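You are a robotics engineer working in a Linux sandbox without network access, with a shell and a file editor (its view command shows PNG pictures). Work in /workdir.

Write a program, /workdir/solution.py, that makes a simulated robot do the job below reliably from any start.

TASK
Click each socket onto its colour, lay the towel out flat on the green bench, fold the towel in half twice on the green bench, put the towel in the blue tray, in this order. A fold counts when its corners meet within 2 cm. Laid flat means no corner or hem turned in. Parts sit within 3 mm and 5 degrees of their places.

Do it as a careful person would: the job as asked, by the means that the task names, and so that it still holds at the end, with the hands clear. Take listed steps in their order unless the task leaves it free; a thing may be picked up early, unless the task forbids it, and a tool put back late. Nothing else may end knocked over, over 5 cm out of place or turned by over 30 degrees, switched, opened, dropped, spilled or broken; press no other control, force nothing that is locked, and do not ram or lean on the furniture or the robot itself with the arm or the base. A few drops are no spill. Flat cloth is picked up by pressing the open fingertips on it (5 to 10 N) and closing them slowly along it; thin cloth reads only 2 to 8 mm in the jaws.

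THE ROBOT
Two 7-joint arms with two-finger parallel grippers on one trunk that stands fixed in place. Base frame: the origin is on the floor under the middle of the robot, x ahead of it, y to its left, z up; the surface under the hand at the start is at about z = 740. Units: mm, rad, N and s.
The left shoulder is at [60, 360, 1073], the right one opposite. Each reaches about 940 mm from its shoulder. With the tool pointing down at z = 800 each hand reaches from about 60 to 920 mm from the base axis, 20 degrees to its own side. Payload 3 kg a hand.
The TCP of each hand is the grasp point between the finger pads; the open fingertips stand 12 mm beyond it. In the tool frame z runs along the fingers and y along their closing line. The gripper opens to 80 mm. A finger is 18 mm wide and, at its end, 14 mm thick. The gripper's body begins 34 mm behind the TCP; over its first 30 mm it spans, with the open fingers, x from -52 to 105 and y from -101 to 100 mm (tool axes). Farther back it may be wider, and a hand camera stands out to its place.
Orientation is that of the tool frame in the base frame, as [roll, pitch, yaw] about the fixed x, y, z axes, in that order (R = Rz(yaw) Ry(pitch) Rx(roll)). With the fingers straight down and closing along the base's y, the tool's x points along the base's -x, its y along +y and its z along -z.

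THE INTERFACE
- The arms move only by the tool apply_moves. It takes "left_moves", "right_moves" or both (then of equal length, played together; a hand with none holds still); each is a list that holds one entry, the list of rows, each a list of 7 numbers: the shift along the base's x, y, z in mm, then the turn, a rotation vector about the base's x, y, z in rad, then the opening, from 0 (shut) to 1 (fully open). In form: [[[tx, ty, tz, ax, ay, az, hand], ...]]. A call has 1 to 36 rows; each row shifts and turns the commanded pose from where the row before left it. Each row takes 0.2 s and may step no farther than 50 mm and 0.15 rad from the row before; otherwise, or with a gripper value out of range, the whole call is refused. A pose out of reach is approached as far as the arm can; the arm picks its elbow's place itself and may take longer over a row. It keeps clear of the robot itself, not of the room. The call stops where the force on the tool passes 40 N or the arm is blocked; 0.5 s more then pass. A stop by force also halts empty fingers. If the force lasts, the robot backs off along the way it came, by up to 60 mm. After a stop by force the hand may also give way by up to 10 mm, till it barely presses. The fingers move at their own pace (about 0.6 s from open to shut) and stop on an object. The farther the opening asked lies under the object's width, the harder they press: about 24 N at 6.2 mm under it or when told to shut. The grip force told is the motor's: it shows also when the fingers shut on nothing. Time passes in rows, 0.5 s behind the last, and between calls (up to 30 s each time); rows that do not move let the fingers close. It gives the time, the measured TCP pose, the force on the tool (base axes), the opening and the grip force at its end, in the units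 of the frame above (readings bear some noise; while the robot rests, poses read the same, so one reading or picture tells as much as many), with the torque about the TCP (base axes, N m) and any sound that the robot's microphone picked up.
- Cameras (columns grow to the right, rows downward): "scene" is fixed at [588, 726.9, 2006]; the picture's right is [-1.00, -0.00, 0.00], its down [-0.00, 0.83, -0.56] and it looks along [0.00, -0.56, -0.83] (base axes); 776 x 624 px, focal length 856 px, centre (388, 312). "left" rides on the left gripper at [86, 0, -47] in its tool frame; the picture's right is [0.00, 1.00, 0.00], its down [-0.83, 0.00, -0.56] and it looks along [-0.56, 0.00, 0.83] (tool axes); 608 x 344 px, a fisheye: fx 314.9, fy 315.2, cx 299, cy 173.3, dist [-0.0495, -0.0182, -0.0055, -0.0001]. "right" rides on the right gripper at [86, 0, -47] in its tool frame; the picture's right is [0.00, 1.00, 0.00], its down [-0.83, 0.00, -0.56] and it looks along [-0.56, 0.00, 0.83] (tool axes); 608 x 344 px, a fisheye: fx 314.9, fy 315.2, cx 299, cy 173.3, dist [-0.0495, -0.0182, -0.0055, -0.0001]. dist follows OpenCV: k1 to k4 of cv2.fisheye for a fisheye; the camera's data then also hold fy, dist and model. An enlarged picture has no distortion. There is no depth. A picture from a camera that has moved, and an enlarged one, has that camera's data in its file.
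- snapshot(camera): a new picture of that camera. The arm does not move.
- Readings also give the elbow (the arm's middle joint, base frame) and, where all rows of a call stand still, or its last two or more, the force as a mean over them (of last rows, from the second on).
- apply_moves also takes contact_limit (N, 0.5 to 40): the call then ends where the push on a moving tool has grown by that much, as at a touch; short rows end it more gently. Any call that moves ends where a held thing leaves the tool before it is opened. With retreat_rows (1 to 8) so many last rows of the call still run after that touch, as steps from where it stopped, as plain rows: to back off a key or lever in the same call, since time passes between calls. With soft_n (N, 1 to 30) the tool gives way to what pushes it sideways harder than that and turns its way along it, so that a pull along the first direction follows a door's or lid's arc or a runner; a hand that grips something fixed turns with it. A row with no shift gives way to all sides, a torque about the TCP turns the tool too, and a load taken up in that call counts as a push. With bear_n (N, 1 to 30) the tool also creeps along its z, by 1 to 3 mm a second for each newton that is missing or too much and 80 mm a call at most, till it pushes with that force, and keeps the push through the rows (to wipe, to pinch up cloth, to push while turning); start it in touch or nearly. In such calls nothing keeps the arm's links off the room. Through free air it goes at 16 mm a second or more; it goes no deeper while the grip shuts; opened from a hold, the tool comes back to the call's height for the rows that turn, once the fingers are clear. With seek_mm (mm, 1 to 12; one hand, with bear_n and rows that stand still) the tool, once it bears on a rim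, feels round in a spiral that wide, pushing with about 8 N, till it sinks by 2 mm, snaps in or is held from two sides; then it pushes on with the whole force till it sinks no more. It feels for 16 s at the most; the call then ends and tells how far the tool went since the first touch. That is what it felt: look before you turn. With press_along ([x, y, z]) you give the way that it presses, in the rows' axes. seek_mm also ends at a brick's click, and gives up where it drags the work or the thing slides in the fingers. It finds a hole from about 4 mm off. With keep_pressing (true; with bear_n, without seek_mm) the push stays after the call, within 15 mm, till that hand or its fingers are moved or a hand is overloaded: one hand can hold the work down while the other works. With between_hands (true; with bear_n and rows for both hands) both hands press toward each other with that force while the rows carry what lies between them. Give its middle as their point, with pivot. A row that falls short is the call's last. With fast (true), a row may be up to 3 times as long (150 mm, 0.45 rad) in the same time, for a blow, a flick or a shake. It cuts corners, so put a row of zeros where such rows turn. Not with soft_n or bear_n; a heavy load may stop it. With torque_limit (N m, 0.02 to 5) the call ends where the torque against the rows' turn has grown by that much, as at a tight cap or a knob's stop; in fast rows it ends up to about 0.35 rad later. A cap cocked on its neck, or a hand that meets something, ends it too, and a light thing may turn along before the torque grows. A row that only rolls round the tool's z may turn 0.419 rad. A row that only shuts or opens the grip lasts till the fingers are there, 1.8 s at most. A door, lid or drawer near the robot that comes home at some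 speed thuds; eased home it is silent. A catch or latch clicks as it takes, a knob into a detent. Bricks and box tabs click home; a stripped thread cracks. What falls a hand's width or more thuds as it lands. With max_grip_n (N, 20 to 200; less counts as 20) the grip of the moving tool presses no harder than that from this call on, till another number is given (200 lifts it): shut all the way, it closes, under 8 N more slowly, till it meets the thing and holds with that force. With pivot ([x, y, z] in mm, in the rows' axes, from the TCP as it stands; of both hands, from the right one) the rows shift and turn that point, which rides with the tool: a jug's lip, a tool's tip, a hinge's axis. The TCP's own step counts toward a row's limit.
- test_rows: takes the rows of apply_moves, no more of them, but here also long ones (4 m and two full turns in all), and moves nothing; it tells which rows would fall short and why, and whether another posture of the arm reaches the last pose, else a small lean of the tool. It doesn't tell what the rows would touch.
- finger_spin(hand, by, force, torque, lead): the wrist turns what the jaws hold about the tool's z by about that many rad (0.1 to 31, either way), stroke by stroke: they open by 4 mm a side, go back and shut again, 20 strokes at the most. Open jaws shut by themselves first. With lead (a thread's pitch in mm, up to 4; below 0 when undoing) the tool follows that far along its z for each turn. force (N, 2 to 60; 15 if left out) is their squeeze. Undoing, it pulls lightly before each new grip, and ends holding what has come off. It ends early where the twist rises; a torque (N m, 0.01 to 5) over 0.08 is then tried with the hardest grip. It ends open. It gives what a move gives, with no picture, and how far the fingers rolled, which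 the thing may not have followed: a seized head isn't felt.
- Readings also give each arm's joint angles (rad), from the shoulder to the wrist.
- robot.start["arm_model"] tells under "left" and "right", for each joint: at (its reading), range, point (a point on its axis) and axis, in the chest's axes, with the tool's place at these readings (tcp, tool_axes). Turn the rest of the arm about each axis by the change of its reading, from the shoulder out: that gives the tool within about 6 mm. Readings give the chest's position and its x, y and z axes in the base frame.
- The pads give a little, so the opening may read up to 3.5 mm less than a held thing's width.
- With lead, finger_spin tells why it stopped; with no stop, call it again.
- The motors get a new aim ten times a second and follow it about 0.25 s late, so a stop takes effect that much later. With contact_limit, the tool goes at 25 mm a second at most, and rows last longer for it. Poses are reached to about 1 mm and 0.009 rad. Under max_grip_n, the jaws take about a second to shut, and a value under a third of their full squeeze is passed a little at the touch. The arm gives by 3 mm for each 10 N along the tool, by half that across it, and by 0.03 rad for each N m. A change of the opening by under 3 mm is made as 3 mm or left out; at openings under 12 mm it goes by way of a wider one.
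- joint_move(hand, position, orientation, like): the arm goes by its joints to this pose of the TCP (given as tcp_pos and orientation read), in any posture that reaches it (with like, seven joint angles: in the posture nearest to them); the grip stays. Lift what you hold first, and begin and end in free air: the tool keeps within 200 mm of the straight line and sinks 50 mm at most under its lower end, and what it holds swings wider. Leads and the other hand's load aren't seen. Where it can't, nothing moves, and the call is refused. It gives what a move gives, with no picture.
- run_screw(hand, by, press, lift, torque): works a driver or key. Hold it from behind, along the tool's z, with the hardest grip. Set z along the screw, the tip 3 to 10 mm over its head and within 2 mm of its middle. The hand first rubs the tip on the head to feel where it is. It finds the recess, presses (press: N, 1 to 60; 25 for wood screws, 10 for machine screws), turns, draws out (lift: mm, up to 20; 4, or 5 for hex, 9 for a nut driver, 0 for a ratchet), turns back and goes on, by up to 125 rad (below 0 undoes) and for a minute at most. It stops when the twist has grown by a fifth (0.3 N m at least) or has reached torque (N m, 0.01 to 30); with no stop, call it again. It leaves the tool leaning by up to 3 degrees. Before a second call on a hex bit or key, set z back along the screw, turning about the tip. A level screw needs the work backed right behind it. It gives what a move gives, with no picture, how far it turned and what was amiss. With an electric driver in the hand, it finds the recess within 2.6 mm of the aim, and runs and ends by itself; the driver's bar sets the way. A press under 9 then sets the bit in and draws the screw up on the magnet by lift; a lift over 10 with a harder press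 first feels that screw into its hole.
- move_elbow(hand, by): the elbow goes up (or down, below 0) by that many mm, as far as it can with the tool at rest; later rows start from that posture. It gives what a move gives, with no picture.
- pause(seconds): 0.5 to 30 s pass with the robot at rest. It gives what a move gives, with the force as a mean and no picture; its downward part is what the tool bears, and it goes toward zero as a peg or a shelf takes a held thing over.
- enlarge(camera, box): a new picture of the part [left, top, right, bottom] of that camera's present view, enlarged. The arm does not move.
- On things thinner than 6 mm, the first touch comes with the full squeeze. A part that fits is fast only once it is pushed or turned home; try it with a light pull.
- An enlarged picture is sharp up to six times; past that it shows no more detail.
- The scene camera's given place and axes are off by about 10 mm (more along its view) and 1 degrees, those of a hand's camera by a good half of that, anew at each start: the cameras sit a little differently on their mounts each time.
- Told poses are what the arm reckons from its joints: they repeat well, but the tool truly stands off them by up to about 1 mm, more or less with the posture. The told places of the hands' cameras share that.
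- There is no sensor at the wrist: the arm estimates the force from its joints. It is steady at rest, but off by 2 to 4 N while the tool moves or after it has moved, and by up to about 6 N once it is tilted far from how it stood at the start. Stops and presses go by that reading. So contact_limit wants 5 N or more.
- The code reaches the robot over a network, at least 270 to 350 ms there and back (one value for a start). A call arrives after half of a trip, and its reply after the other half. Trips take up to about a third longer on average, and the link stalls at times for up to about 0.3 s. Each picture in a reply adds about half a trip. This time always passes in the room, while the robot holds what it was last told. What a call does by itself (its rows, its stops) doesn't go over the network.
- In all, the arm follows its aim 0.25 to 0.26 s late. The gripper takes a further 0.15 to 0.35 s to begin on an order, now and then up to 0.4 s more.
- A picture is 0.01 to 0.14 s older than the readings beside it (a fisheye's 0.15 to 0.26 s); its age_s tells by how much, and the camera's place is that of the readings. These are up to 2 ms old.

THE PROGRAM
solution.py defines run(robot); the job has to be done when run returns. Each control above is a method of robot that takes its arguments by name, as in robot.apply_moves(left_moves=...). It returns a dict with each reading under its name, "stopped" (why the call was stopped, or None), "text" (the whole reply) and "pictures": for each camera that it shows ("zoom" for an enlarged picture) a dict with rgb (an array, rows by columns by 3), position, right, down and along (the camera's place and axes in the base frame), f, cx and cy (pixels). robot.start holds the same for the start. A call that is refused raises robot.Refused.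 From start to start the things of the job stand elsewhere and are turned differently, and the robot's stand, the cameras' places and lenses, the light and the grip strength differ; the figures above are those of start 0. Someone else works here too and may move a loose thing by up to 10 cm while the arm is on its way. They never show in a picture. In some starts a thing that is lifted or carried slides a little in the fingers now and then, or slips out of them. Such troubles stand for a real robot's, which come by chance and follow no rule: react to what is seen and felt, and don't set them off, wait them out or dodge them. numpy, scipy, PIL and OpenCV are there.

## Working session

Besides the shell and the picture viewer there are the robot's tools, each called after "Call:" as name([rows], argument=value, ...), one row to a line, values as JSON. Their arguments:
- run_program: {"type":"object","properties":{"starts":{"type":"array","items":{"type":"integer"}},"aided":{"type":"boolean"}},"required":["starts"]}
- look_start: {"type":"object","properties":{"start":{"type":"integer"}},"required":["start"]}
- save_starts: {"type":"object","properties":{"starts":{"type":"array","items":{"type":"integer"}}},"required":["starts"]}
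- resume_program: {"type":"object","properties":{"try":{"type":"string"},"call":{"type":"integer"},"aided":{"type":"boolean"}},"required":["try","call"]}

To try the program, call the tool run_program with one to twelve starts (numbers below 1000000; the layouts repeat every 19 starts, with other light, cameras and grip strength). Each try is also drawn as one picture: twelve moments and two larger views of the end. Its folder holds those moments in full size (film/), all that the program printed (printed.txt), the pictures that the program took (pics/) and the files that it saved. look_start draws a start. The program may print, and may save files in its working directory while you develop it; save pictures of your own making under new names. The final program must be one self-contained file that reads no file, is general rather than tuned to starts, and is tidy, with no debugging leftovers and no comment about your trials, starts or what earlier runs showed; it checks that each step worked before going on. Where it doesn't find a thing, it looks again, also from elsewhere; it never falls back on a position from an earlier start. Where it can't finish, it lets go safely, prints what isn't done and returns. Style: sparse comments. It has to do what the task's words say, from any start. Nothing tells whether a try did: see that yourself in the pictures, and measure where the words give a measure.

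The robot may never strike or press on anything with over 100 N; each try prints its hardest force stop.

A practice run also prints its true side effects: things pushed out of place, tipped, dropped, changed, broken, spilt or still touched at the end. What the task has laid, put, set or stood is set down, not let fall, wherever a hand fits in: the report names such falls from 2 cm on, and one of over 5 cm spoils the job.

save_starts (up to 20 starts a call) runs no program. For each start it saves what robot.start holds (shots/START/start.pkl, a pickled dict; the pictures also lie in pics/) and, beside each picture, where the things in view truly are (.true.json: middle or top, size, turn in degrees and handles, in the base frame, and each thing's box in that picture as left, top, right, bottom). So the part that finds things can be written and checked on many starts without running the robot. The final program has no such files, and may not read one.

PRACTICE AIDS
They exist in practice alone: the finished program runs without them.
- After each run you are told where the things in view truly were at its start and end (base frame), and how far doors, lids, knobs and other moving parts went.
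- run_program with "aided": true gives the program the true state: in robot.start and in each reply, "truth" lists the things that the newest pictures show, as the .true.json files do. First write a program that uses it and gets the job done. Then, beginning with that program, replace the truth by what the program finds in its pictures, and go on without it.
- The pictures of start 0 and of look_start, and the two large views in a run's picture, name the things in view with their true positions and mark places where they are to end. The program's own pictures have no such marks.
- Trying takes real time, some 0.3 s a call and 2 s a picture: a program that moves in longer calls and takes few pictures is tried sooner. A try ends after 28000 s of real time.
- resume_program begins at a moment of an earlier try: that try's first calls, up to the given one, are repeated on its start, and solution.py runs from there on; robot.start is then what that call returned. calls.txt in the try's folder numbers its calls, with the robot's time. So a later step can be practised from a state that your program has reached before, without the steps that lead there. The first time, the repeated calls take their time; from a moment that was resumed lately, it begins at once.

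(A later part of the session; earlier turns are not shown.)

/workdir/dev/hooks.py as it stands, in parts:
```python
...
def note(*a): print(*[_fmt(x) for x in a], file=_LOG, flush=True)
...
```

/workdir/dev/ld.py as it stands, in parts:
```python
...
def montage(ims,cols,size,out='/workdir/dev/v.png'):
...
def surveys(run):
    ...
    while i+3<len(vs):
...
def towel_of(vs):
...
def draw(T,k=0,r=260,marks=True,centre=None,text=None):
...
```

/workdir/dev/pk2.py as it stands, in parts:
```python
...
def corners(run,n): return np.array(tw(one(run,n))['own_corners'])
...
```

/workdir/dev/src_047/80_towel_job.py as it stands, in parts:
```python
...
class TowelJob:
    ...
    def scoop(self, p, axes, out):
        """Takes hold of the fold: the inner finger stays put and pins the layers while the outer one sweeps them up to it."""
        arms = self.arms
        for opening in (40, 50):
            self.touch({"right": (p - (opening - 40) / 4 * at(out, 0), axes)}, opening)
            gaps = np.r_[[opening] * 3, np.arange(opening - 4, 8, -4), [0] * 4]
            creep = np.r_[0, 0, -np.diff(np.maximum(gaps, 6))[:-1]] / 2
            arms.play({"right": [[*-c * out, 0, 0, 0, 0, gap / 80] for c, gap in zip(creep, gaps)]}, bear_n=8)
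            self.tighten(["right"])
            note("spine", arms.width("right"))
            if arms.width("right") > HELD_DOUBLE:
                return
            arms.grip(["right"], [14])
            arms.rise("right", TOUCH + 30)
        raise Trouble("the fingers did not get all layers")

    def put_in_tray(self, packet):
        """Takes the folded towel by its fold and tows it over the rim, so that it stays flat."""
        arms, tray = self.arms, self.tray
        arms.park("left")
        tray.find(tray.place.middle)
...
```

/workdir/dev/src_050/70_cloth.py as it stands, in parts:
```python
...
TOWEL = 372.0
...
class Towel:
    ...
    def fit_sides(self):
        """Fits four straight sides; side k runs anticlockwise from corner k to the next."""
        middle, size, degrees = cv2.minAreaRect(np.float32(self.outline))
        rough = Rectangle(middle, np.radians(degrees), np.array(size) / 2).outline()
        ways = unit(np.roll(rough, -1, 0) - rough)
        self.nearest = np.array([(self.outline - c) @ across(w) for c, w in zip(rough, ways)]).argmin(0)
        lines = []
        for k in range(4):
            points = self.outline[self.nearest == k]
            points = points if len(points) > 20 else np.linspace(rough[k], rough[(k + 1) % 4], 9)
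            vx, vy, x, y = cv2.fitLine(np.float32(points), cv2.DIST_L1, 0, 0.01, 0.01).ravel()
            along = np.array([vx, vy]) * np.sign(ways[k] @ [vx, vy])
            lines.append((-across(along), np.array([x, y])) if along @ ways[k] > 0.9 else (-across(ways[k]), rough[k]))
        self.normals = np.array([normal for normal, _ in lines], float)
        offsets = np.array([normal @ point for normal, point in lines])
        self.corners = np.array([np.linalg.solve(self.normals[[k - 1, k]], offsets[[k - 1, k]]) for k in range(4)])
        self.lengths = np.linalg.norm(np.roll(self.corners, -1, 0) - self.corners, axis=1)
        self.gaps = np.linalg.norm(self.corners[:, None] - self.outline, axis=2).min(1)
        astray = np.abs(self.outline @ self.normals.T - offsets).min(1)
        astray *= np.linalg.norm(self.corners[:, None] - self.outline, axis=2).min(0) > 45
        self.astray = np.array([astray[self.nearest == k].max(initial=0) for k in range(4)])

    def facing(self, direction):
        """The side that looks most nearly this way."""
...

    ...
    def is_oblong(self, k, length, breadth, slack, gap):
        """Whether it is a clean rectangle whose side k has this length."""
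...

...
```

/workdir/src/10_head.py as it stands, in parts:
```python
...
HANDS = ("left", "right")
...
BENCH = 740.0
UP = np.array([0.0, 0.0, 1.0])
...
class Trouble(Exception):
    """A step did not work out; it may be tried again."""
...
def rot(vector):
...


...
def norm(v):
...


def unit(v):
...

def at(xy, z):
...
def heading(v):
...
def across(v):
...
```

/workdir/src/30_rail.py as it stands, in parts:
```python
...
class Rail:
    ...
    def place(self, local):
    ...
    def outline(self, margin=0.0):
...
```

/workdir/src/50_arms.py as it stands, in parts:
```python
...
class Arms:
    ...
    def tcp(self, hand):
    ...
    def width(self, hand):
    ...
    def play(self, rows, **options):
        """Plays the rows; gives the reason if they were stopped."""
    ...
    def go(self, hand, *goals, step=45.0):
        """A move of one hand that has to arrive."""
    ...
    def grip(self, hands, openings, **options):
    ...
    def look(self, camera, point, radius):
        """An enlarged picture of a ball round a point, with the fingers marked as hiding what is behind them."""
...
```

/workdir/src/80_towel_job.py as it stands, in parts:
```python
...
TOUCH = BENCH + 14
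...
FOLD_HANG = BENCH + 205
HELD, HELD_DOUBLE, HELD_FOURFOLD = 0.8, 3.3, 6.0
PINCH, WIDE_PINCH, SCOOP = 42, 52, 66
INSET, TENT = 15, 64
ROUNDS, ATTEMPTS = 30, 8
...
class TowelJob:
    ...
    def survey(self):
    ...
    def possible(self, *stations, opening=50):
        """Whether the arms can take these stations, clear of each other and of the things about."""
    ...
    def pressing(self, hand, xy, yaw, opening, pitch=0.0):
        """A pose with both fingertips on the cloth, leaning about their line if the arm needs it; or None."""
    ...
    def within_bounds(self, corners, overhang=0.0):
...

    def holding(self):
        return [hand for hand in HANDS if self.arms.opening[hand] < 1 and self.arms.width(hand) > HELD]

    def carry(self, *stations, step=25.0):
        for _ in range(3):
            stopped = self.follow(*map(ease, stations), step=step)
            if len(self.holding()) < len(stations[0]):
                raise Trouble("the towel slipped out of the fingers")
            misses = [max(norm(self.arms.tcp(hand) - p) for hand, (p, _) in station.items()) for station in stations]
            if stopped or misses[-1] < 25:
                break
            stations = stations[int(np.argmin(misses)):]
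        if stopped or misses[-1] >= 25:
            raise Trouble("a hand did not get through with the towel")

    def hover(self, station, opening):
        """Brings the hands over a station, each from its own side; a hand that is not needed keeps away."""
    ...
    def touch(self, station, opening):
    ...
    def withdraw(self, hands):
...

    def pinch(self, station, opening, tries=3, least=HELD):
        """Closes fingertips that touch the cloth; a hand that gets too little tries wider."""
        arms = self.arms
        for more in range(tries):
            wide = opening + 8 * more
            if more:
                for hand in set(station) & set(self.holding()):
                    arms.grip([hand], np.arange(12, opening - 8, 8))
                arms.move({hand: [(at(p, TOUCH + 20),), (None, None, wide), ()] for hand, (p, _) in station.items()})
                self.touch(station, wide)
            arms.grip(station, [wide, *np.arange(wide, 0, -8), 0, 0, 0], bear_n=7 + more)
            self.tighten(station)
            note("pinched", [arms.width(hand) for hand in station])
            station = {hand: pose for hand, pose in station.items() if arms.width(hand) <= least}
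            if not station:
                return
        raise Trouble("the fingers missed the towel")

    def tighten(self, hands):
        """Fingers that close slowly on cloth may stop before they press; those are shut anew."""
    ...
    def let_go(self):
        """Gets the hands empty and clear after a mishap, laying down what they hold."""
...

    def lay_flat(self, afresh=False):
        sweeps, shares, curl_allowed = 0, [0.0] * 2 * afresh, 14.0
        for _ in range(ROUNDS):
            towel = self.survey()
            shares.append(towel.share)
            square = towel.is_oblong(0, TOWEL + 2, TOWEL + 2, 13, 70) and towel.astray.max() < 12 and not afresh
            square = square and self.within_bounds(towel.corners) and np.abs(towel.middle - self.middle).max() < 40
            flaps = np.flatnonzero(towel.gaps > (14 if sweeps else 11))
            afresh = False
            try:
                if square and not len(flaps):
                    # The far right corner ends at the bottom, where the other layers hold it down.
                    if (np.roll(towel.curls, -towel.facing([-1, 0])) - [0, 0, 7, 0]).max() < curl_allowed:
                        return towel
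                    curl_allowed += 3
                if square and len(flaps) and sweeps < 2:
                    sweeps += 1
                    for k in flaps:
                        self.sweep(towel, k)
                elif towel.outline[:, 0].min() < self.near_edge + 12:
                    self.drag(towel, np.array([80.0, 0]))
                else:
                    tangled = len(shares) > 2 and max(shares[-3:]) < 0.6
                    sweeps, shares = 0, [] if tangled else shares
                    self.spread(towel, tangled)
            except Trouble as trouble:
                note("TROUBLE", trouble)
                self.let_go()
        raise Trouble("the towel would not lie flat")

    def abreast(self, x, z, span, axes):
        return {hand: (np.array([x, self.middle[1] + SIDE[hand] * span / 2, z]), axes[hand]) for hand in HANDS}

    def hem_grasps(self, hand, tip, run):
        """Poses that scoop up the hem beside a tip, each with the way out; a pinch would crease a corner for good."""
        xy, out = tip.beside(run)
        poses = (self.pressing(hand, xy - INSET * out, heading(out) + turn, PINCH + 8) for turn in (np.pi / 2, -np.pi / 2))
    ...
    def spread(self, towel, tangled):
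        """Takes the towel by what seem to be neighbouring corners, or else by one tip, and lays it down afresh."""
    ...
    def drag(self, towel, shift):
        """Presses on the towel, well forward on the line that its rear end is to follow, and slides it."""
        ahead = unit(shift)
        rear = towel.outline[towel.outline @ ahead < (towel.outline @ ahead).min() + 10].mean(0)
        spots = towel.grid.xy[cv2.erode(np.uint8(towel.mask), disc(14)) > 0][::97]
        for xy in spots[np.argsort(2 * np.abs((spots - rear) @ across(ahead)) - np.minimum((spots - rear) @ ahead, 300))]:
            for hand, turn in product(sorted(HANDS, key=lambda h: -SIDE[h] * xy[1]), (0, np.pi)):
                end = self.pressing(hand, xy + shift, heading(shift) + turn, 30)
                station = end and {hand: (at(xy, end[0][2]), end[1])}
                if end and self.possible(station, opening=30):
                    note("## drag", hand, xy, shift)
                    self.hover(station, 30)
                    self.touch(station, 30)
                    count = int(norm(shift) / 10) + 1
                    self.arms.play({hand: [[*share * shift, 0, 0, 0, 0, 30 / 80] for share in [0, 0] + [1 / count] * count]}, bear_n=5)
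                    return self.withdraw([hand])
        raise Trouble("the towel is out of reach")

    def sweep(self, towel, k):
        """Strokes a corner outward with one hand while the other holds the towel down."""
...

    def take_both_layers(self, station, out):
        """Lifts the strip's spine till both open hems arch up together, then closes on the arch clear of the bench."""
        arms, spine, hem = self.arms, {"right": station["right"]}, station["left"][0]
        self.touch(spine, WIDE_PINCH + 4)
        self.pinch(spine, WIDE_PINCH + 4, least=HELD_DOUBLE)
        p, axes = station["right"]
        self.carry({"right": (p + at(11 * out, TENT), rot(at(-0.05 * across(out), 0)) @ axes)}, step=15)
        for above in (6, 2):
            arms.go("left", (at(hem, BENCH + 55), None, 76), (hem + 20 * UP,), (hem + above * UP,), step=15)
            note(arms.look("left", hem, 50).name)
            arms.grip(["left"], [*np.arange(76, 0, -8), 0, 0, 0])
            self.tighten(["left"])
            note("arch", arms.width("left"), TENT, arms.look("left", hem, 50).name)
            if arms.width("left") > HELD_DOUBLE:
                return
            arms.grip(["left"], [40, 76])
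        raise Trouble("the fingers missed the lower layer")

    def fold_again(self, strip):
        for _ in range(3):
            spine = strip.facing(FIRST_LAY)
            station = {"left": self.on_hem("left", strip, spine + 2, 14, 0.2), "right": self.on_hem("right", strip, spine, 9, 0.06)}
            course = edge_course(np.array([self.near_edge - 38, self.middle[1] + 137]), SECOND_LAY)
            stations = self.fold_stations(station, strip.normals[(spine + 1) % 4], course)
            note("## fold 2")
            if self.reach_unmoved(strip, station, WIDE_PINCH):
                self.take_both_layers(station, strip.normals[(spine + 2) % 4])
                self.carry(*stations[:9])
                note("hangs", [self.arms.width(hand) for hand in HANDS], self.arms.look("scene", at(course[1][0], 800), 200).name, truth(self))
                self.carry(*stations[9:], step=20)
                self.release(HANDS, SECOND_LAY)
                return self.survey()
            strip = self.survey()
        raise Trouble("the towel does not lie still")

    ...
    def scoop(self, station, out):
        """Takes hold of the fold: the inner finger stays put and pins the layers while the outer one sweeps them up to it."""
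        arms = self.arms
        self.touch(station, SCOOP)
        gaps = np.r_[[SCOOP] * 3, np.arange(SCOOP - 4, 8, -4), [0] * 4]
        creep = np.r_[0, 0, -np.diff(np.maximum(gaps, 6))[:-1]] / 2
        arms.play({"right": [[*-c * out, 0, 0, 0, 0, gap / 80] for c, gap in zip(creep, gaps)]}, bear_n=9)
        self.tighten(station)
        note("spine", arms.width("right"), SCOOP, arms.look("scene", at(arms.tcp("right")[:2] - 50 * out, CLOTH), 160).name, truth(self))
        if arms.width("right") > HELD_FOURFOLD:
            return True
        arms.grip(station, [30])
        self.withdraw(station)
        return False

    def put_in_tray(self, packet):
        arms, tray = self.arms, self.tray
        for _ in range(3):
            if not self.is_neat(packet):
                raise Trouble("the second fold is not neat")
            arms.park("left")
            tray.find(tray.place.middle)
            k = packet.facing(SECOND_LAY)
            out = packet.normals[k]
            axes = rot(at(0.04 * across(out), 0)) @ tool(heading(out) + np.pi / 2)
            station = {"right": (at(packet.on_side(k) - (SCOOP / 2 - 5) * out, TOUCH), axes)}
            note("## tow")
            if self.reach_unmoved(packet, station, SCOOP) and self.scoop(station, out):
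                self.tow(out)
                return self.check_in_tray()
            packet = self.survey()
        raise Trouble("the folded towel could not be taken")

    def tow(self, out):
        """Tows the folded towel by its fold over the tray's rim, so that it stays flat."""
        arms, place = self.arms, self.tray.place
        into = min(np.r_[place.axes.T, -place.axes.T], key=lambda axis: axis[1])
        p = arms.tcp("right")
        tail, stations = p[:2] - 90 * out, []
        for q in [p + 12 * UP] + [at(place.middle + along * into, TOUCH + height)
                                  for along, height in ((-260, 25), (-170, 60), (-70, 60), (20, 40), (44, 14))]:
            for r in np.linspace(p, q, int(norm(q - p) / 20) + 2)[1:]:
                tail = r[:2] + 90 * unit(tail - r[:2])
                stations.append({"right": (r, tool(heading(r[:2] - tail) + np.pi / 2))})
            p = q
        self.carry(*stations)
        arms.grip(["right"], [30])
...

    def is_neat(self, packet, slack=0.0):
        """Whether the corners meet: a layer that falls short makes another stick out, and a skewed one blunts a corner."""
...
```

```bash
cd /workdir; cat dev/x26.py; grep -v '^  #' runs/057_start409/log.txt | sed -n '/SOCKETS done/,$p' | cut -c1-190 | head -70
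```

```text
import os
HARD_CAP=2000
ORDER=None; HELD_FOURFOLD=1.5
def layers(job,tag,point=None):
    arms=job.arms
    v=arms.look('scene',at(arms.tcp('right'),770) if point is None else point,200)
    t=towel_truth(job)
    if not t: return note(tag,'no truth')
    C=np.array(t['own_corners'])[ORDER]; D=np.linalg.norm(C[:,None]-C,axis=2)
    r=np.linalg.norm(C-arms.tcp('right'),axis=1)
    note(tag,v.name,'L4-L3 %d L1-L2 %d L3-L2 %d max %d'%(r[0]-r[1],r[3]-r[2],r[1]-r[2],D.max()),'z',(C[:,2]-740).astype(int).tolist(),'w',arms.width('right'))
def uv(job,tag,out):
    C=np.array(towel_truth(job)['own_corners'])[ORDER]; D=np.linalg.norm(C[:,None]-C,axis=2); Q=C[:,:2]-C[1:3,:2].mean(0)
    note(tag,'u',(Q@-out).round().astype(int).tolist(),'v',(Q@across(out)).round().astype(int).tolist(),'z',(C[:,2]-740).astype(int).tolist(),'max %d'%D.max())
def set_order(job):
    global ORDER
    job.arms.look('scene',at(job.middle,745),250); C=np.array(towel_truth(job)['own_corners']); i=np.argsort(C[:,0])
    a,b=i[:2][np.argsort(-C[i[:2],2])],i[2:][np.argsort(-C[i[2:],2])]
    ORDER=[a[0],a[1],b[1],b[0]]; note('ORDER',ORDER)
def scoop2(job,station,out,P):
    arms=job.arms; W=P['W']; job.touch(station,W); stops=[W]+list(P.get('stops',()))+[0]
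    for a,b in zip(stops,stops[1:]):
        gaps=np.r_[[a]*3,np.arange(a-4,max(b,8),-4),[b]*(4 if b==0 else 2)]
        creep=np.r_[0,0,-np.diff(np.maximum(gaps,6))[:-1]]/2
        if a!=W and P.get('clear'):
            arms.move({'right':(arms.tcp('right')+P['clear']*UP,)},step=3)
        arms.play({"right": [[*-c * out, 0, 0, 0, 0, gap / 80] for c, gap in zip(creep, gaps)]}, **({} if a!=W and P.get('clear') else dict(bear_n=P.get('N',9))))
        if b: arms.look('right',arms.tcp('right'),60); note('stop',arms.width('right'),arms.tcp('right'))
    job.tighten(station); note('spine',arms.width('right'),arms.tcp('right'))
def tow2(job,packet,P):
    global SCOOP
    arms,place=job.arms,job.tray.place; SCOOP=P['W']
    k=packet.facing(SECOND_LAY); out=packet.normals[k]
    axes = rot(at(P.get('tilt',0.04) * across(out), 0)) @ tool(heading(out) + np.pi / 2)
    station = {"right": (at(packet.on_side(k) - (SCOOP / 2 - P.get('o',5)) * out + P.get('along',0)*across(out), TOUCH), axes)}
    job.hover(station,SCOOP); scoop2(job,station,out,P); layers(job,'scooped'); arms.look('right',arms.tcp('right'),60)
    into = min(np.r_[place.axes.T, -place.axes.T], key=lambda axis: axis[1])
    p = arms.tcp("right"); tail=p[:2]-90*out; goals=[p+at(a*out,h) for a,h in P['lift']]+[at(place.middle + a * into, TOUCH + h) for a,h in P['path']]
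    for n,q in enumerate(goals):
        stations=[]
        for r in np.linspace(p, q, int(norm(q - p) / 20) + 2)[1:]:
            if n>=len(P['lift']): tail = r[:2] + 90 * unit(tail - r[:2]) if not P.get('hang') else r[:2]-90*unit(into if n>len(P['lift']) else out+(into-out)*norm(r-p)/norm(q-p))
            else: tail=r[:2]-90*out
            stations.append({"right": (r, tool(heading(r[:2] - tail) + np.pi / 2))})
        p=q; job.carry(*stations)
        if n in P.get('looks',range(99)): layers(job,'at %d'%n)
    arms.grip(["right"], [30]); arms.rise("right", BENCH + 120)
    job.tray.overlook(place.middle, 0.3, -0.2, 200); uv(job,'TRAY',into)
def tow3(job,packet,P):
    global SCOOP
    arms,tray=job.arms,job.tray; SCOOP=P['W']
    k=packet.facing(SECOND_LAY); out=unit(packet.normals[k]+packet.normals[k-1]); tip=packet.outline[(packet.outline@out).argmax()]
    tip=packet.corners[k]+out*((tip-packet.corners[k])@out)
    if P.get('turn',1):
        tray.slide(np.zeros(2),np.pi/4*(-1 if tray.turned>0 else 1)-tray.place.angle)
    place=tray.place
    diag=out
    if 'side' in P:
        out=packet.normals[k]; tip=packet.corners[k]-P['side']*packet.normals[k-1]
    axes = rot(at(P.get('tilt',0.04) * across(out), 0)) @ tool(heading(out) + np.pi / 2)
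    station = {"right": (at(tip - (SCOOP / 2 - P.get('o',5)) * out, TOUCH), axes)}
    job.hover(station,SCOOP); job.scoop(station,out); skew=wrap(heading(out)-heading(diag)); out=diag; layers(job,'scooped'); arms.look('right',arms.tcp('right'),60)
    into = unit(min(place.outline()-place.middle, key=lambda axis: axis[1]))
    p = arms.tcp("right"); tail=p[:2]-110*out; goals=[p+at(a*out,h) for a,h in P['lift']]+[at(place.middle + a * into, TOUCH + h) for a,h in P['path']]
    for n,q in enumerate(goals):
        stations=[]
        for r in np.linspace(p, q, int(norm(q - p) / 20) + 2)[1:]:
            tail = r[:2] + 110 * unit(tail - r[:2])
            stations.append({"right": (r, tool(heading(r[:2] - tail) + np.pi / 2+skew))})
        p=q; job.carry(*stations)
        if n in P.get('looks',range(99)): layers(job,'at %d'%n)
    arms.grip(["right"], [30]); arms.rise("right", BENCH + 120)
    job.tray.overlook(place.middle, 0.3, -0.2, 200); uv(job,'TRAY',rot(np.pi/4*UP)[:2,:2]@into)
def run26(robot):
    arms,job=restore(robot); note('VARIANT',P,os.getcwd())
    global ORDER
    if P.get('strip'):
        set_order(job); packet=job.fold_again(stub(job)); uv(job,'BENCH',SECOND_LAY); arms.park('left')
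    else: packet=stub(job); ORDER=P['order']; job.arms.look('scene',at(job.middle,745),250); uv(job,'BENCH',SECOND_LAY)
    if P.get('settle'):
        k=packet.facing(SECOND_LAY); out=packet.normals[k]; W=P['W']
        station = {"right": (at(packet.on_side(k) - (W / 2 - 5) * out, TOUCH), rot(at(0.04 * across(out), 0)) @ tool(heading(out) + np.pi / 2))}
        job.hover(station,W); scoop2(job,station,out,P); p=arms.tcp('right')
        arms.move({'right':[(p+8*UP,),(p+at(P['settle']*out,12),)]},step=15); arms.grip(['right'],[30]); job.withdraw(['right'])
        packet=job.survey(); uv(job,'SETTLED',out); arms.park('left')
    (tow3 if P.get('corner') else tow2)(job,packet,P)
run=run26
SOCKETS done 458.00
bench 254.00 97.77
tray [430.0,-356.2] 3.00 0.86
tray [430.0,-356.2] 3.00 0.88
wall 3.00
tray [557.0,-547.2] 1.00 0.87
STATE 0.43 open 0.46 z [1, 1, 1, 16] d [165, 129, 323, 249, 143, 407] [386.1,185.7,358.8,195.4] [69.9,76.7,33.2,14.5] [52.3,56.7,11.3,50.8] [0.0,0.0,64.5,20.7]
## by one right [452.4,-54.7] 0.90 1:2
pinched (2.40)
STATE 0.52 open 0.54 z [1, 1, 1, 1] d [371, 200, 256, 267, 176, 410] [444.6,99.6,479.1,318.4] [3.9,16.6,48.2,151.2] [10.8,41.1,93.6,94.5] [47.9,17.3,0.0,0.0]
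## spread 1 (([492.8,34.9] 0.31 3:43) ([688.4,-197.5] 0.50 0:2))
pinched (2.70 2.70)
taut 250.10 (2.70 2.70)
straightened right [0.9,0.32,-0.92,1.7,0.27,1.26,-2.44] [0.09,0.2,0.0,1.71,0.0,1.23,-2.27] 0.92
STATE 0.93 open 0.93 z [9, 3, 4, 1] d [355, 375, 295, 295, 505, 418] [377.5,353.3,355.7,372.4] [3.3,5.5,3.6,59.4] [3.0,1.7,43.6,40.3] [5.5,3.8,29.0,0.0]
## spread -1 (([422.2,64.3] 1.00 2:2) ([385.5,-306.1] 1.00 1:2))
pinched (3.80 2.40)
taut 227.82 (2.40 2.40)
STATE 0.98 open 0.96 z [1, 1, 1, 6] d [372, 353, 368, 365, 517, 513] [374.6,369.9,370.2,355.9] [1.5,8.1,4.9,4.4] [1.2,1.3,1.2,5.4] [0.7,5.4,1.8,6.6]
## spread -1 (([372.3,1.6] 1.00 3:1) ([377.7,-360.1] 1.00 0:1))
pinched (2.40 2.40)
taut 214.00 (2.40 2.40)
STATE 0.99 open 0.98 z [1, 2, 1, 1] d [374, 375, 371, 351, 519, 520] [375.6,375.9,373.3,355.4] [3.0,6.5,4.3,1.4] [1.04,2.08,1.41,2.68] [3.95,3.35,3.92,3.35]
## spread -1 (([374.1,15.2] 1.00 2:2) ([378.7,-355.2] 1.00 1:1))
pinched (2.70 2.20)
taut 226.82 (2.70 2.20)
STATE 0.96 open 0.95 z [1, 2, 1, 6] d [372, 356, 370, 352, 516, 509] [373.4,356.8,370.6,356.7] [2.1,4.2,4.2,4.1] [1.89,1.6,1.47,3.5] [1.0,4.9,2.1,7.7]
## spread -1 (([369.4,-6.2] 1.00 3:1) ([376.3,-356.1] 1.00 0:0))
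pinched (2.40 2.40)
taut 209.12 (2.40 2.40)
STATE 0.92 open 0.91 z [2, 1, 1, 1] d [376, 336, 375, 325, 502, 498] [340.0,370.9,342.2,375.0] [3.3,4.6,10.2,6.0] [2.0,3.9,5.1,2.8] [2.7,4.9,7.1,5.5]
## spread -1 (([384.9,25.9] 1.00 2:2) ([377.1,-307.6] 1.00 1:4))
pinched (2.40 2.70)
taut 193.80 (2.40 2.40)
STATE 0.94 open 0.94 z [1, 2, 1, 5] d [373, 313, 375, 372, 516, 496] [379.9,364.0,324.3,378.0] [7.0,10.8,9.5,1.3] [4.3,2.7,9.5,1.4] [5.2,2.5,13.4,1.8]
## by one right [768.5,-21.2] 0.78 2:2
pinched (2.40)
STATE 0.43 open 0.46 z [17, 1, 3, 1] d [164, 283, 224, 230, 446, 86] [449.6,211.8,452.5,119.1] [0.7,39.1,107.3,49.4] [34.5,69.7,70.4,37.6] [15.2,7.0,0.0,0.0]
## spread 1 (([591.6,4.2] 0.32 0:7) ([569.5,-349.4] 0.07 3:151))
pinched (2.40 3.00)
taut 336.90 (2.40 3.00)
STATE 0.75 open 0.75 z [1, 4, 47, 1] d [373, 329, 172, 336, 501, 275] [374.9,396.0,392.3,259.9] [4.5,4.7,57.6,116.2] [2.8,21.1,53.8,95.5] [4.1,8.7,38.8,0.0]
## spread -1 (([739.7,23.3] 0.74 0:2) ([402.8,-135.2] 0.63 1:1))
pinched (2.70 2.40)
taut 281.51 (2.40 2.40)
STATE 0.91 open 0.91 z [8, 9, 1, 1] d [342, 367, 372, 310, 491, 491] [335.7,373.5,340.0,366.2] [1.3,5.1,4.8,5.6] [0.9,2.5,1.1,22.9] [23.0,8.3,3.2,5.4]
## spread -1 (([379.5,-10.7] 1.00 3:1) ([398.5,-379.1] 1.00 2:1))
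pinched (2.20 1.90)
taut 223.01 (2.20 1.90)
straightened right [0.92,0.32,-0.93,1.71,0.27,1.25,-2.44] [0.09,0.21,0.0,1.71,0.0,1.23,-2.27] 0.54
STATE 0.97 open 0.97 z [1, 1, 1, 2] d [370, 369, 300, 314, 526, 419] [378.4,374.0,359.9,367.2] [3.4,8.3,4.9,45.9] [1.6,1.2,33.5,29.9] [4.0,7.0,2.6,0.0]
## spread -1 (([398.3,53.2] 1.00 0:1) ([373.6,-315.4] 1.00 1:1))
pinched (1.90 2.40)
taut 215.50 (1.90 1.60)
STATE 0.94 open 0.93 z [13, 1, 1, 1] d [325, 329, 348, 369, 519, 447] [356.7,366.3,359.8,369.6] [3.0,6.1,44.0,3.5] [8.4,36.1,28.7,1.4] [5.6,5.5,2.8,17.8]
## spread -1 (([401.1,34.5] 0.51 3:1) ([356.2,-310.0] 0.67 2:3))
pinched (2.70 2.40)
taut 214.31 (2.70 2.40)
STATE 0.98 open 0.97 z [1, 1, 1, 1] d [363, 369, 289, 358, 523, 447] [374.5,377.9,372.7,359.3] [34.6,5.3,11.8,3.9] [32.0,3.1,1.5,32.0] [6.9,3.5,11.0,8.7]
## spread -1 (([371.0,21.1] 1.00 0:0) ([381.1,-342.9] 1.00 1:2))
pinched (0.00 2.20)
pinched (2.40)
taut 231.52 (2.40 2.20)
STATE 0.91 open 0.90 z [6, 18, 1, 1] d [351, 351, 371, 301, 476, 495] [378.6,338.9,361.1,338.8] [5.0,7.8,6.7,1.8] [1.9,1.8,21.2,0.9] [5.2,2.2,7.6,4.1]
## spread 1 (([745.7,12.6] 0.71 0:34) ([751.4,-335.1] 0.32 1:3))
pinched (4.90 1.90)
taut 212.70 (4.90 1.90)
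STATE 0.91 open 0.90 z [5, 20, 1, 1] d [351, 343, 367, 306, 481, 486] [372.3,339.4,367.8,334.4] [4.3,6.0,12.5,3.0] [2.0,3.1,11.5,0.9] [6.4,3.7,11.0,15.2]
TIME UP
real time 2259.80
```

```bash
cd /workdir; cat > dev/a2.py <<'E'
exec(open('/workdir/dev/ld.py').read())
ims=[]
for spec in sys.argv[1:]:
    run,ks=spec.split(':'); S=surveys(run)
    for k in eval(ks):
        T=towel_of(S[k]); ims.append(draw(T,1,230,text='%s %d %s'%(run[-3:],k,np.round(T.lengths).astype(int))))
montage(ims,4,460)
E
python3 dev/a2.py '057_start409:range(3,9)' '057_start383:range(3,9)'
```

```text
(no output)
```

View /workdir/dev/v.png

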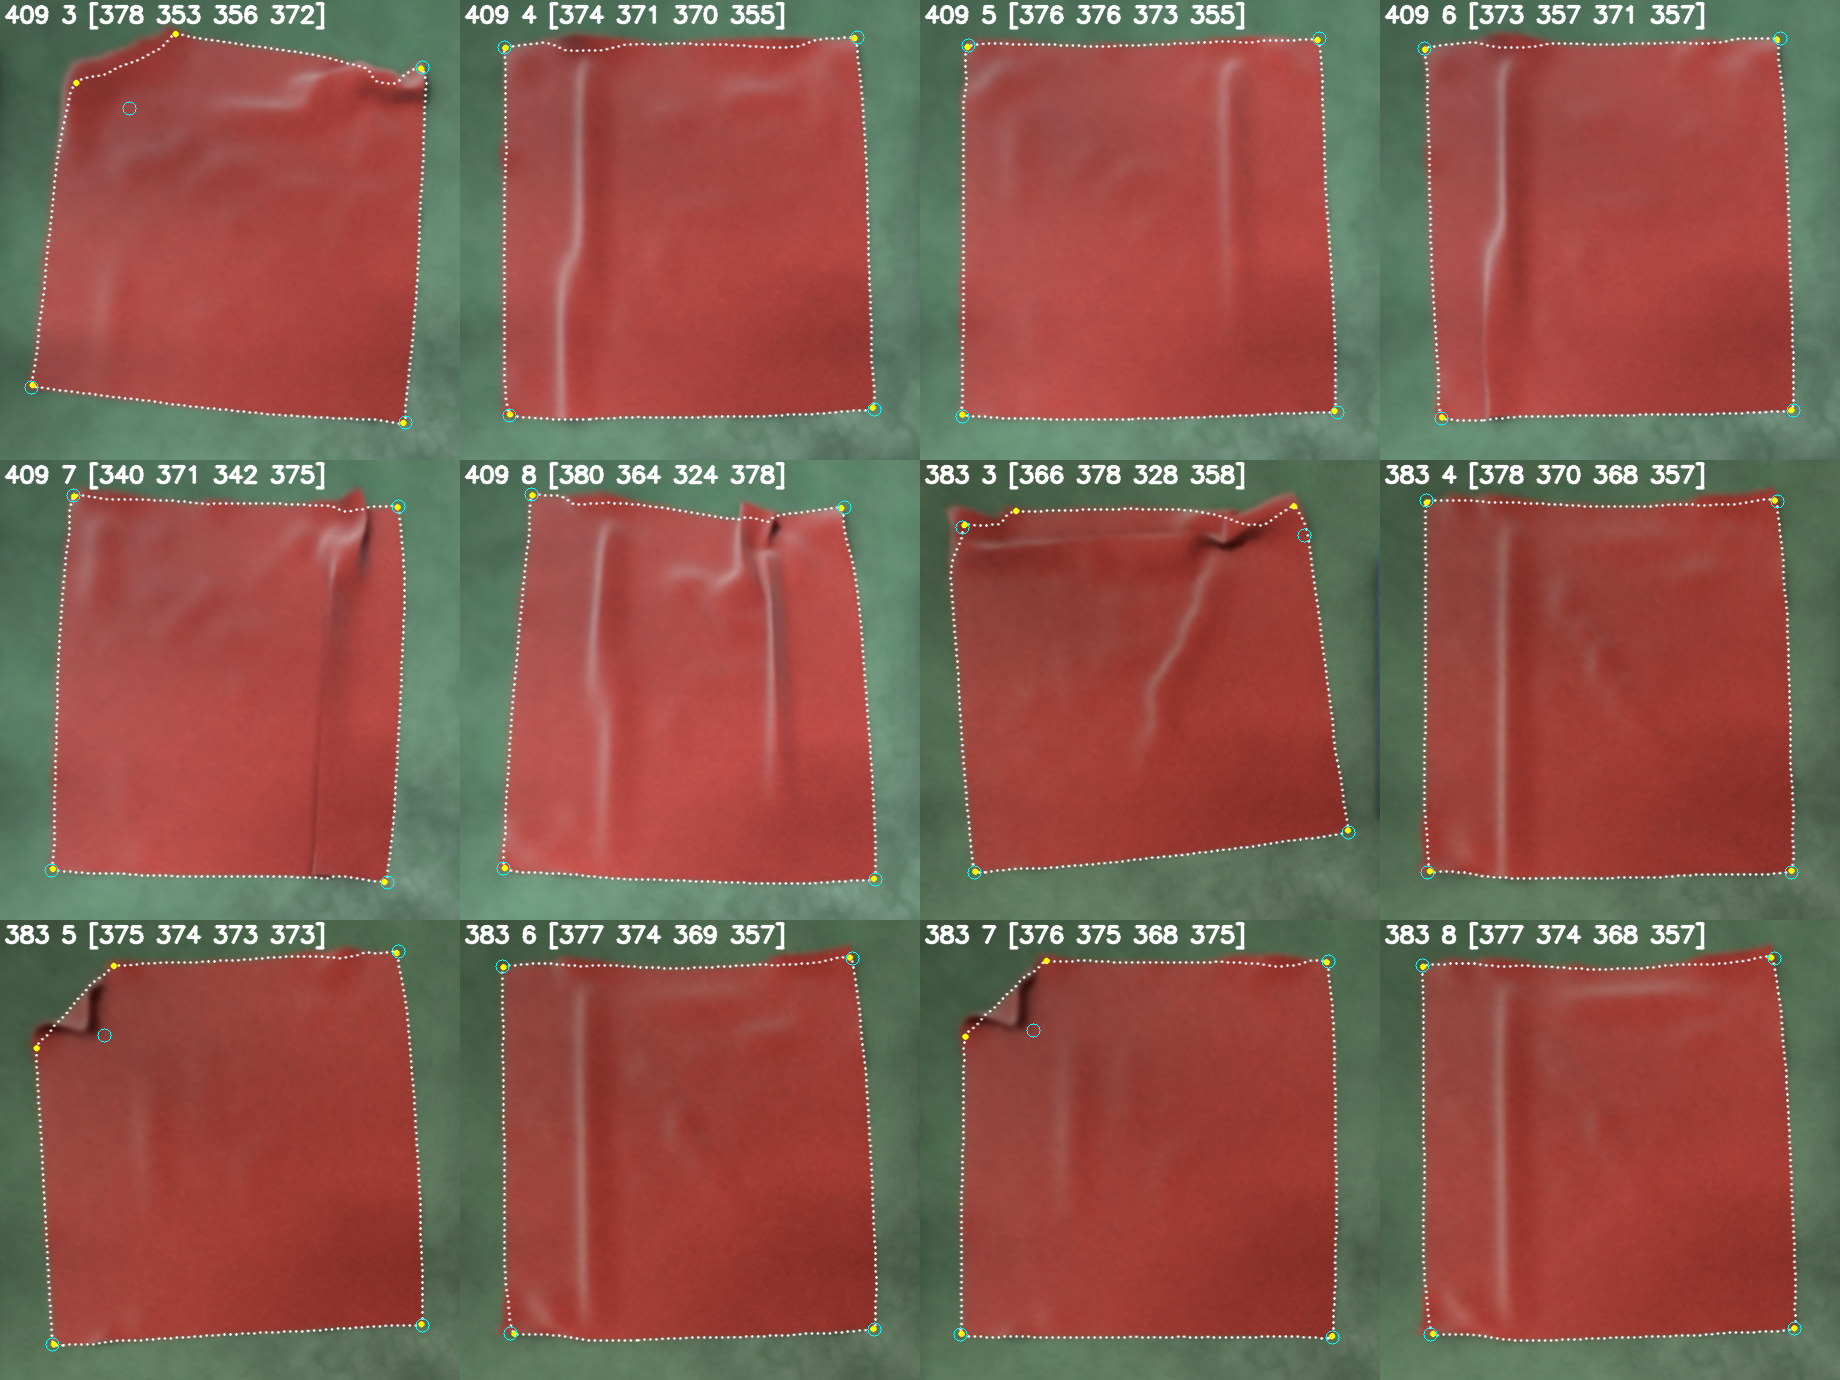

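```bash
cd /workdir; python3 dev/pk.py '057_*' all | cut -c1-170; cat dev/pk.py; cat dev/x23.py
```

```text
380 127 (3.40) u [  5   7 -11   0] v [  4   4 -17   8] z [15  1  4  1] max 28 pairs 28 [191 186 188 184] [5 4 4 6]
      tray u [ -3  11 -10   2] v [  5   2 -15   7] z [16  5  9  5] max 27 pairs 27 [ 96 379 100 381] [ 1  1 15  1]
381 125 (3.80) u [ 0  5  2 -8] v [ 1 -3 -1  3] z [7 7 7 1] max 16 pairs 12 [191 183 186 182] [5 2 4 5]
      tray u [-16   5   4   7] v [ 1 -3  0  3] z [10 13 12  5] max 23 pairs 23 [190 187 177 184] [4 4 2 1]
383 246 (6.00) u [-4  5  4 -5] v [ 3 -2 -4  3] z [5 3 1 1] max 11 pairs 11 [191 182 185 183] [5 6 2 4]
      tray u [-20   4   8   8] v [ 3 -1 -3  1] z [10  7  7  5] max 28 pairs 28 [194 180 177 182] [6 5 0 3]
393 115 (5.70) u [-6  4  5 -3] v [ 4 -2  0 -2] z [12  4  3  1] max 14 pairs 14 [189 188 187 188] [3 7 4 6]
393 173 (3.00) (3.50) u [  2   6   5 -13] v [ 1 -1 -3  2] z [10  4  2  1] max 19 pairs 19 [189 186 186 184] [2 3 4 2]
396 124 (4.20) u [  5   7   2 -14] v [ 0 -4 -1  5] z [7 5 2 1] max 23 pairs 20 [189 183 183 182] [4 4 4 2]
      tray u [-17   7   5   5] v [ 7 -7 -2  2] z [13 14  7  5] max 26 pairs 26 [193 187 185 186] [6 2 3 3]
398 138 (3.10) (12.10) u [ -7  12  12 -17] v [ 11   7 -20   1] z [3 1 1 1] max 35 pairs 34 [202 196 183 191] [ 4 24  8  1]
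398 170 (3.10) (2.70) (3.10) u [ 168  166 -167 -167] v [ 0 -4  1  3] z [4 1 5 7] max 349 pairs 349 [200 253 204 376] [44  4  2 40]
405 102 (4.20) u [  3   6   6 -15] v [ 3 -4 -7  8] z [4 3 1 1] max 24 pairs 24 [188 183 189 186] [8 5 7 2]
      tray u [-17   6   6   6] v [ 8 -4 -5  2] z [9 8 7 5] max 26 pairs 25 [194 185 182 183] [7 3 3 3]
410 99 (3.10) (3.10) (5.20) u [  3   6   3 -13] v [-2 -2 -2  5] z [12  2  1  1] max 20 pairs 20 [194 183 187 188] [7 3 3 3]
      tray u [-14   6   7   1] v [ 0 -1 -1  2] z [17  7  5  5] max 24 pairs 22 [190 187 186 190] [4 4 3 3]
413 105 (3.80) u [ -4   8  12 -15] v [ 4  0  2 -6] z [ 8 11  1  3] max 29 pairs 29 [ 79 650  86 660] [2 8 8 4]
413 163 (3.50) u [ 0  6  3 -8] v [ 2  3  0 -5] z [4 4 2 1] max 16 pairs 12 [ 73 639  92 665] [2 0 4 9]
      tray u [-1  1  0  1] v [ 1 -1  0  1] z [9 8 7 5] max 4 pairs 4 [193 186 181 188] [7 5 1 2]
exec(open('/workdir/dev/ld.py').read())
import re
def one(run,n):
    return load(f'{run}/v{n:03d}_*')[0]
def corners(run,n): return np.array(tw(one(run,n))['own_corners'])
def offs(C,u,v):
    P=np.c_[C[:,:2]@u,C[:,:2]@v]; P-=P.mean(0); D=np.linalg.norm(C[:,None]-C,axis=2)
    return 'u %s v %s z %s max %d pairs %d'%(P[:,0].round().astype(int),P[:,1].round().astype(int),(C[:,2]-740).astype(int),D.max(),max(D[0,1],D[2,3],D[0,3],D[1,2]))
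for d in sorted(glob.glob('/workdir/runs/'+sys.argv[1])):
    run=os.path.basename(d); L=open(d+'/log.txt').read().split('\n')
    last=0; flat=None; st=None
    for i,l in enumerate(L):
        m=re.search(r' v(\d+)_',l)
        if m: last=int(m.group(1))
        if l.startswith('## fold 1'): flat=last; st=None
        if l.startswith('## fold 2'):
            C0=corners(run,flat); C=corners(run,last); B=np.argsort(C0[:,0])[:2]; T=np.argsort(C0[:,0])[2:]
            B=B[np.argsort(C[B,0])]; T=T[np.argsort(C[T,0])]; st=1; pin=[]; strip=C
        if l.startswith('pinched') and st: pin.append(l[8:])
        if l.startswith('STATE') and st==1:
            st=None
            if len(pin)!=1 and len(sys.argv)<3: continue
            C=corners(run,last); order=[T[0],B[0],B[1],T[1]]
            if C[T[0],2]+C[B[0],2]<0: pass
            P=towel_of([one(run,n) for n in range(last-3,last+1)]); k=P.facing(SECOND_LAY); u=-P.normals[k]; v=P.normals[(k+1)%4]
            print(run[9:],last,*pin,offs(C[order],u,v),P.lengths.round().astype(int),P.gaps.round().astype(int)); st=2
        if l.startswith('IN TRAY') and st==2:
            C=corners(run,last); P=Towel([one(run,last-1),one(run,last)],mid_of([one(run,last)]),z=CLOTH+5); k=P.facing([0,-1]); u=-P.normals[k]; v=P.normals[(k+1)%4]
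            print('      tray',offs(C[order],u,v),P.lengths.round().astype(int),P.gaps.round().astype(int)); st=None
class TimeUp(Exception): pass
CAP=900
_spread=TowelJob.spread
def _spread2(self,*a):
    if self.arms.now['clock']>CAP: raise TimeUp
    return _spread(self,*a)
TowelJob.spread=_spread2
def run(robot):
    global STROKE,SPINE_IN,SCOOP_N
    k=int(round(robot.start['left_tcp_pos'][0]*10))
    STROKE,SPINE_IN,SCOOP_N=(19,23)[k&1],(13,9)[k>>1&1],(8,14)[k>>2&1]
    arms=Arms(robot); sj=SocketJob(arms); sj.calibrate()
    job=TowelJob(arms,sj.rail,sj.board)
    try: job.run()
    except Trouble as e: note('FAILED',e)
    except TimeUp: note('TIME UP'); return
    job.return_tray(); arms.park(*HANDS); arms.look('scene',at(job.tray.place.middle,BENCH),250); note('END',truth(job))
```

```bash
cd /workdir; cat > dev/ed.py <<'E'
def sub(f,a,b,n=1):
    f='/workdir/src/'+f; s=open(f).read(); assert s.count(a)>=1,(f,a); open(f,'w').write(s.replace(a,b) if n==0 else s.replace(a,b,n))
def between(f,a,b,new):
    f='/workdir/src/'+f; s=open(f).read(); i=s.index(a); j=s.index(b,i); open(f,'w').write(s[:i]+new+s[j:])
E
python3 - <<'E'
exec(open('/workdir/dev/ed.py').read())
f='70_cloth.py'
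sub(f,"astray *= np.linalg.norm(self.corners[:, None] - self.outline, axis=2).min(0) > 45",
 "astray *= (np.linalg.norm(self.outline[:, None] - self.corners, axis=2) > np.clip(1.6 * self.gaps + 10, 45, 110)).all(1)")
f='80_towel_job.py'
sub(f,"PINCH, WIDE_PINCH, SCOOP = 42, 52, 66","PINCH, WIDE_PINCH, SPINE_PINCH, SCOOP = 42, 52, 56, 78\nARCH_TRIES = (6, 2)")
sub(f,"HELD, HELD_DOUBLE, HELD_FOURFOLD = 0.8, 3.3, 6.0","HELD, HELD_DOUBLE, HELD_FOURFOLD = (0.8, 20), (3.3, 9), (6, 11.5)")
sub(f,'''    def holding(self):
        return [hand for hand in HANDS if self.arms.opening[hand] < 1 and self.arms.width(hand) > HELD]
''','''    def holding(self, widths=HELD):
        return [hand for hand in HANDS if self.arms.opening[hand] < 1 and widths[0] < self.arms.width(hand) < widths[1]]
''')
sub(f,'''tries=3, least=HELD):
        """Closes fingertips that touch the cloth; a hand that gets too little tries wider."""''','''tries=3, widths=HELD):
        """Closes fingertips that touch the cloth; a hand that gets no proper pleat tries wider."""''')
sub(f,"wide = opening + 8 * more","wide = min(opening + 8 * more, 80)")
sub(f,"if arms.width(hand) <= least}","if hand not in self.holding(widths)}")
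between(f,"    def lay_flat(self","    def abreast(",'''    def lay_flat(self, afresh=False):
        sweeps, stretches, shares, curl_allowed = 0, 0, [0.0] * 2 * afresh, 14.0
        for _ in range(ROUNDS):
            towel = self.survey()
            shares.append(towel.share)
            placed = self.within_bounds(towel.corners) and np.abs(towel.middle - self.middle).max() < 45 and not afresh
            open_out = placed and towel.is_oblong(0, TOWEL - 15, TOWEL - 15, 30, 70) and towel.astray.max() < 12
            flaps = np.flatnonzero(towel.gaps > (14 if sweeps else 11))
            short = np.flatnonzero(towel.lengths < TOWEL - (11 if stretches else 8))
            afresh = False
            if open_out and not len(flaps) and not len(short):
                # The far right corner ends at the bottom, where the other layers hold it down.
                if (np.roll(towel.curls, -towel.facing([-1, 0])) - [0, 0, 7, 0]).max() < curl_allowed:
                    return towel
                curl_allowed += 3
            try:
                if open_out and len(flaps) and sweeps < 2:
                    sweeps += 1
                    for k in flaps:
                        self.sweep(towel, k)
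                elif open_out and len(short) and not len(flaps) and stretches < 2:
                    stretches += 1
                    for k in short:
                        self.stretch(towel, k)
                elif towel.outline[:, 0].min() < self.near_edge + 12:
                    self.drag(towel, np.array([80.0, 0]))
                else:
                    tangled = len(shares) > 2 and max(shares[-3:]) < 0.6
                    sweeps, stretches, shares = 0, 0, [] if tangled else shares
                    self.spread(towel, tangled)
            except Trouble as trouble:
                note("TROUBLE", trouble)
                self.let_go()
        raise Trouble("the towel would not lie flat")

''')
sub(f,'''                    count = int(norm(shift) / 10) + 1
                    self.arms.play({hand: [[*share * shift, 0, 0, 0, 0, 30 / 80] for share in [0, 0] + [1 / count] * count]}, bear_n=5)
                    return self.withdraw([hand])
        raise Trouble("the towel is out of reach")
''','''                    return self.rub({hand: shift})
        raise Trouble("the towel is out of reach")

    def rub(self, shifts):
        """Presses the touching fingertips on the cloth and shifts them along the bench."""
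        count = int(max(map(norm, shifts.values())) / 10) + 3
        self.arms.play({hand: [[*share * shift, 0, 0, 0, 0, self.arms.opening[hand] / 80] for share in [0, 0] + [1 / count] * count]
                        for hand, shift in shifts.items()}, bear_n=5)
        self.withdraw(shifts)

    def stretch(self, towel, k):
        """Presses near both ends of a side and draws them apart, which pulls out a ridge."""
        ends = towel.corners[[k, (k + 1) % 4]]
        outs = unit(ends - ends[::-1])
        pull = (TOWEL + 2 - towel.lengths[k]) / 2 + 5
        for inside, order, *turns in product((70, 120, 170), ((0, 1), (1, 0)), (np.pi, 0), (np.pi, 0)):
            station = {hand: self.pressing(hand, ends[n] - inside * towel.normals[k] - 20 * outs[n], heading(outs[n]) + turn, 50)
                       for hand, n, turn in zip(HANDS, order, turns)}
            if None not in station.values() and station["left"][0][1] > station["right"][0][1] - 60 and self.possible(station):
                note("## stretch", k, inside, towel.lengths[k])
                self.hover(station, 50)
                self.touch(station, 50)
                return self.rub({hand: pull * outs[n] for hand, n in zip(HANDS, order)})
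''')
between(f,"    def take_both_layers(","    def fold_again(",'''    def take_both_layers(self, station, out):
        """Lifts the strip's spine till both open hems arch up together, then closes on the arch clear of the bench."""
        arms, spine, hem = self.arms, {"right": station["right"]}, station["left"][0]
        self.touch(spine, SPINE_PINCH)
        self.pinch(spine, SPINE_PINCH, widths=HELD_DOUBLE)
        p, axes = station["right"]
        self.carry({"right": (p + at(11 * out, TENT), rot(at(-0.05 * across(out), 0)) @ axes)}, step=15)
        for above in ARCH_TRIES:
            arms.go("left", (at(hem, BENCH + 55), None, 76), (hem + 20 * UP,), (hem + above * UP,), step=15)
            note(arms.look("left", hem, 50).name)
            arms.grip(["left"], [*np.arange(76, 0, -8), 0, 0, 0])
            self.tighten(["left"])
            note("arch", arms.width("left"), arms.width("right"), above, arms.look("left", hem, 50).name)
            if "left" in self.holding(HELD_DOUBLE):
                return
            arms.grip(["left"], [40, 76])
        raise Trouble("the fingers missed the lower layer")

''')
between(f,'''        note("spine", arms.width("right")''',"    def put_in_tray(",'''        note("spine", arms.width("right"))
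        if self.holding(HELD_FOURFOLD):
            arms.go("right", (arms.tcp("right") + 8 * UP,), step=8)
            note("lifted", arms.width("right"))
        if self.holding(HELD_FOURFOLD):
            return True
        arms.grip(station, [12, 30])
        self.withdraw(station)
        return False

''')
sub(f,'''        for _ in range(3):
            if not self.is_neat(packet):''','''        for beyond, aside in ((5, 0), (10, 9), (1, -9), (14, 0)):
            if not self.is_neat(packet):''')
sub(f,"(SCOOP / 2 - 5) * out, TOUCH)","(SCOOP / 2 - beyond) * out + aside * across(out), TOUCH)")
sub(f,'''        for q in [p + 12 * UP] + [at(place.middle + along * into, TOUCH + height)
                                  for along, height in ((-260, 25), (-170, 60), (-70, 60), (20, 40), (44, 14))]:''',
'''        for q in [p + at(40 * out, 7)] + [at(place.middle + along * into, TOUCH + height)
                                          for along, height in ((-250, 25), (-175, 66), (-80, 66), (10, 42), (40, 14))]:''')
E
grep -n 'HELD' src/*.py | grep -v 'widths'; cat dev/mock.py | head -70
```

```text
src/80_towel_job.py:9:HELD, HELD_DOUBLE, HELD_FOURFOLD = (0.8, 20), (3.3, 9), (6, 11.5)
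src/80_towel_job.py:501:            if "left" in self.holding(HELD_DOUBLE):
src/80_towel_job.py:534:        if self.holding(HELD_FOURFOLD):
src/80_towel_job.py:537:        if self.holding(HELD_FOURFOLD):
exec(open('/workdir/dev/ld.py').read()); exec(open('/workdir/dev/xt.py').read())
sys.path.insert(0,'/workdir/dev'); import layouts
class Fake:
    class Refused(Exception): pass
    truth=None
    def __init__(s,n):
        s.start=pickle.load(open(f'/workdir/shots/{n}/start.pkl','rb')); s.now=dict(s.start); s.calls=0; s.rows=0; s.worst=999; s.verbose=False
    def apply_moves(s,**kw):
        s.calls+=1; now=dict(s.now); n=len(next(v for k,v in kw.items() if 'moves' in k)[0]); s.rows+=n
        assert 1<=n<=36
        P={h:[np.array(now[h+'_tcp_pos'],float),Rotation.from_euler('xyz',now[h+'_orientation']).as_matrix()] for h in HANDS}
        for i in range(n):
            for h in HANDS:
                if h+'_moves' in kw:
                    r=np.array(kw[h+'_moves'][0][i]); assert len(kw[h+'_moves'][0])==n and norm(r[:3])<=50 and norm(r[3:6])<=0.15 and 0<=r[6]<=1,r
                    P[h]=[P[h][0]+r[:3],rot(r[3:6])@P[h][1]]; now[h+'_gripper_width']=max(80*r[6],7.4); now[h+'_grip_force']=30
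                    if not 215<skeleton(h,*P[h])[1]<710 and sys._getframe(3).f_code.co_name not in ('travel','views_round'): print('   !reach',h,P[h][0],round(skeleton(h,*P[h])[1]),sys._getframe(3).f_code.co_name,sys._getframe(4).f_code.co_name)
            a=arms_apart(P)
            if a<20: print('   !apart',round(a),P['left'][0],P['right'][0],sys._getframe(3).f_code.co_name,sys._getframe(4).f_code.co_name)
            if kw.get('contact_limit')==5 and norm(P['left'][0]-P['right'][0])>290: break
        for h in HANDS:
            now[h+'_tcp_pos']=P[h][0].tolist(); now[h+'_orientation']=Rotation.from_matrix(P[h][1]).as_euler('xyz').tolist()
        now['stopped']=None; s.now=now; return now
    def pause(s,**k): return s.now
class Paint:
    name='x'
    def __init__(s,poly): s.poly=poly
    def flatten(s,grid,z):
        return np.where(grid.paint(s.poly)[...,None],[150.,40,40],[60.,110,70]),np.ones(grid.shape)
def painted(poly): return Towel([Paint(poly)]*2,np.mean(poly,0))
Towel.still_at=lambda *a:True
def make_job(n):
    d=layouts.things(n); arms=Arms(Fake(n)); arms.straighten=lambda h:None
    r=d['socket rail']; b=d['socket board']; t=d['blue tray']; g=d['green bench']
    rail=Rail(at(r['centre'],PAD_LEVEL),rot([0,0,np.radians(r['yaw']+90)])); board=Rectangle(b['centre'][:2],np.radians(b['yaw']+90),[170,90])
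    job=TowelJob(arms,rail,board); job.variant=0; job.near_edge=g['top'][0]-405-5
    job.tray.place=Rectangle([job.middle[0]+20,min(job.left_limit-645,t['centre'][1])],0,TRAY); job.tray.find=lambda xy:None
    job.check_unmoved=lambda *a:True; job.check_in_tray=lambda:None; arms.look=lambda *a:Paint(None)
    job.views_round0=job.views_round
    return job
```

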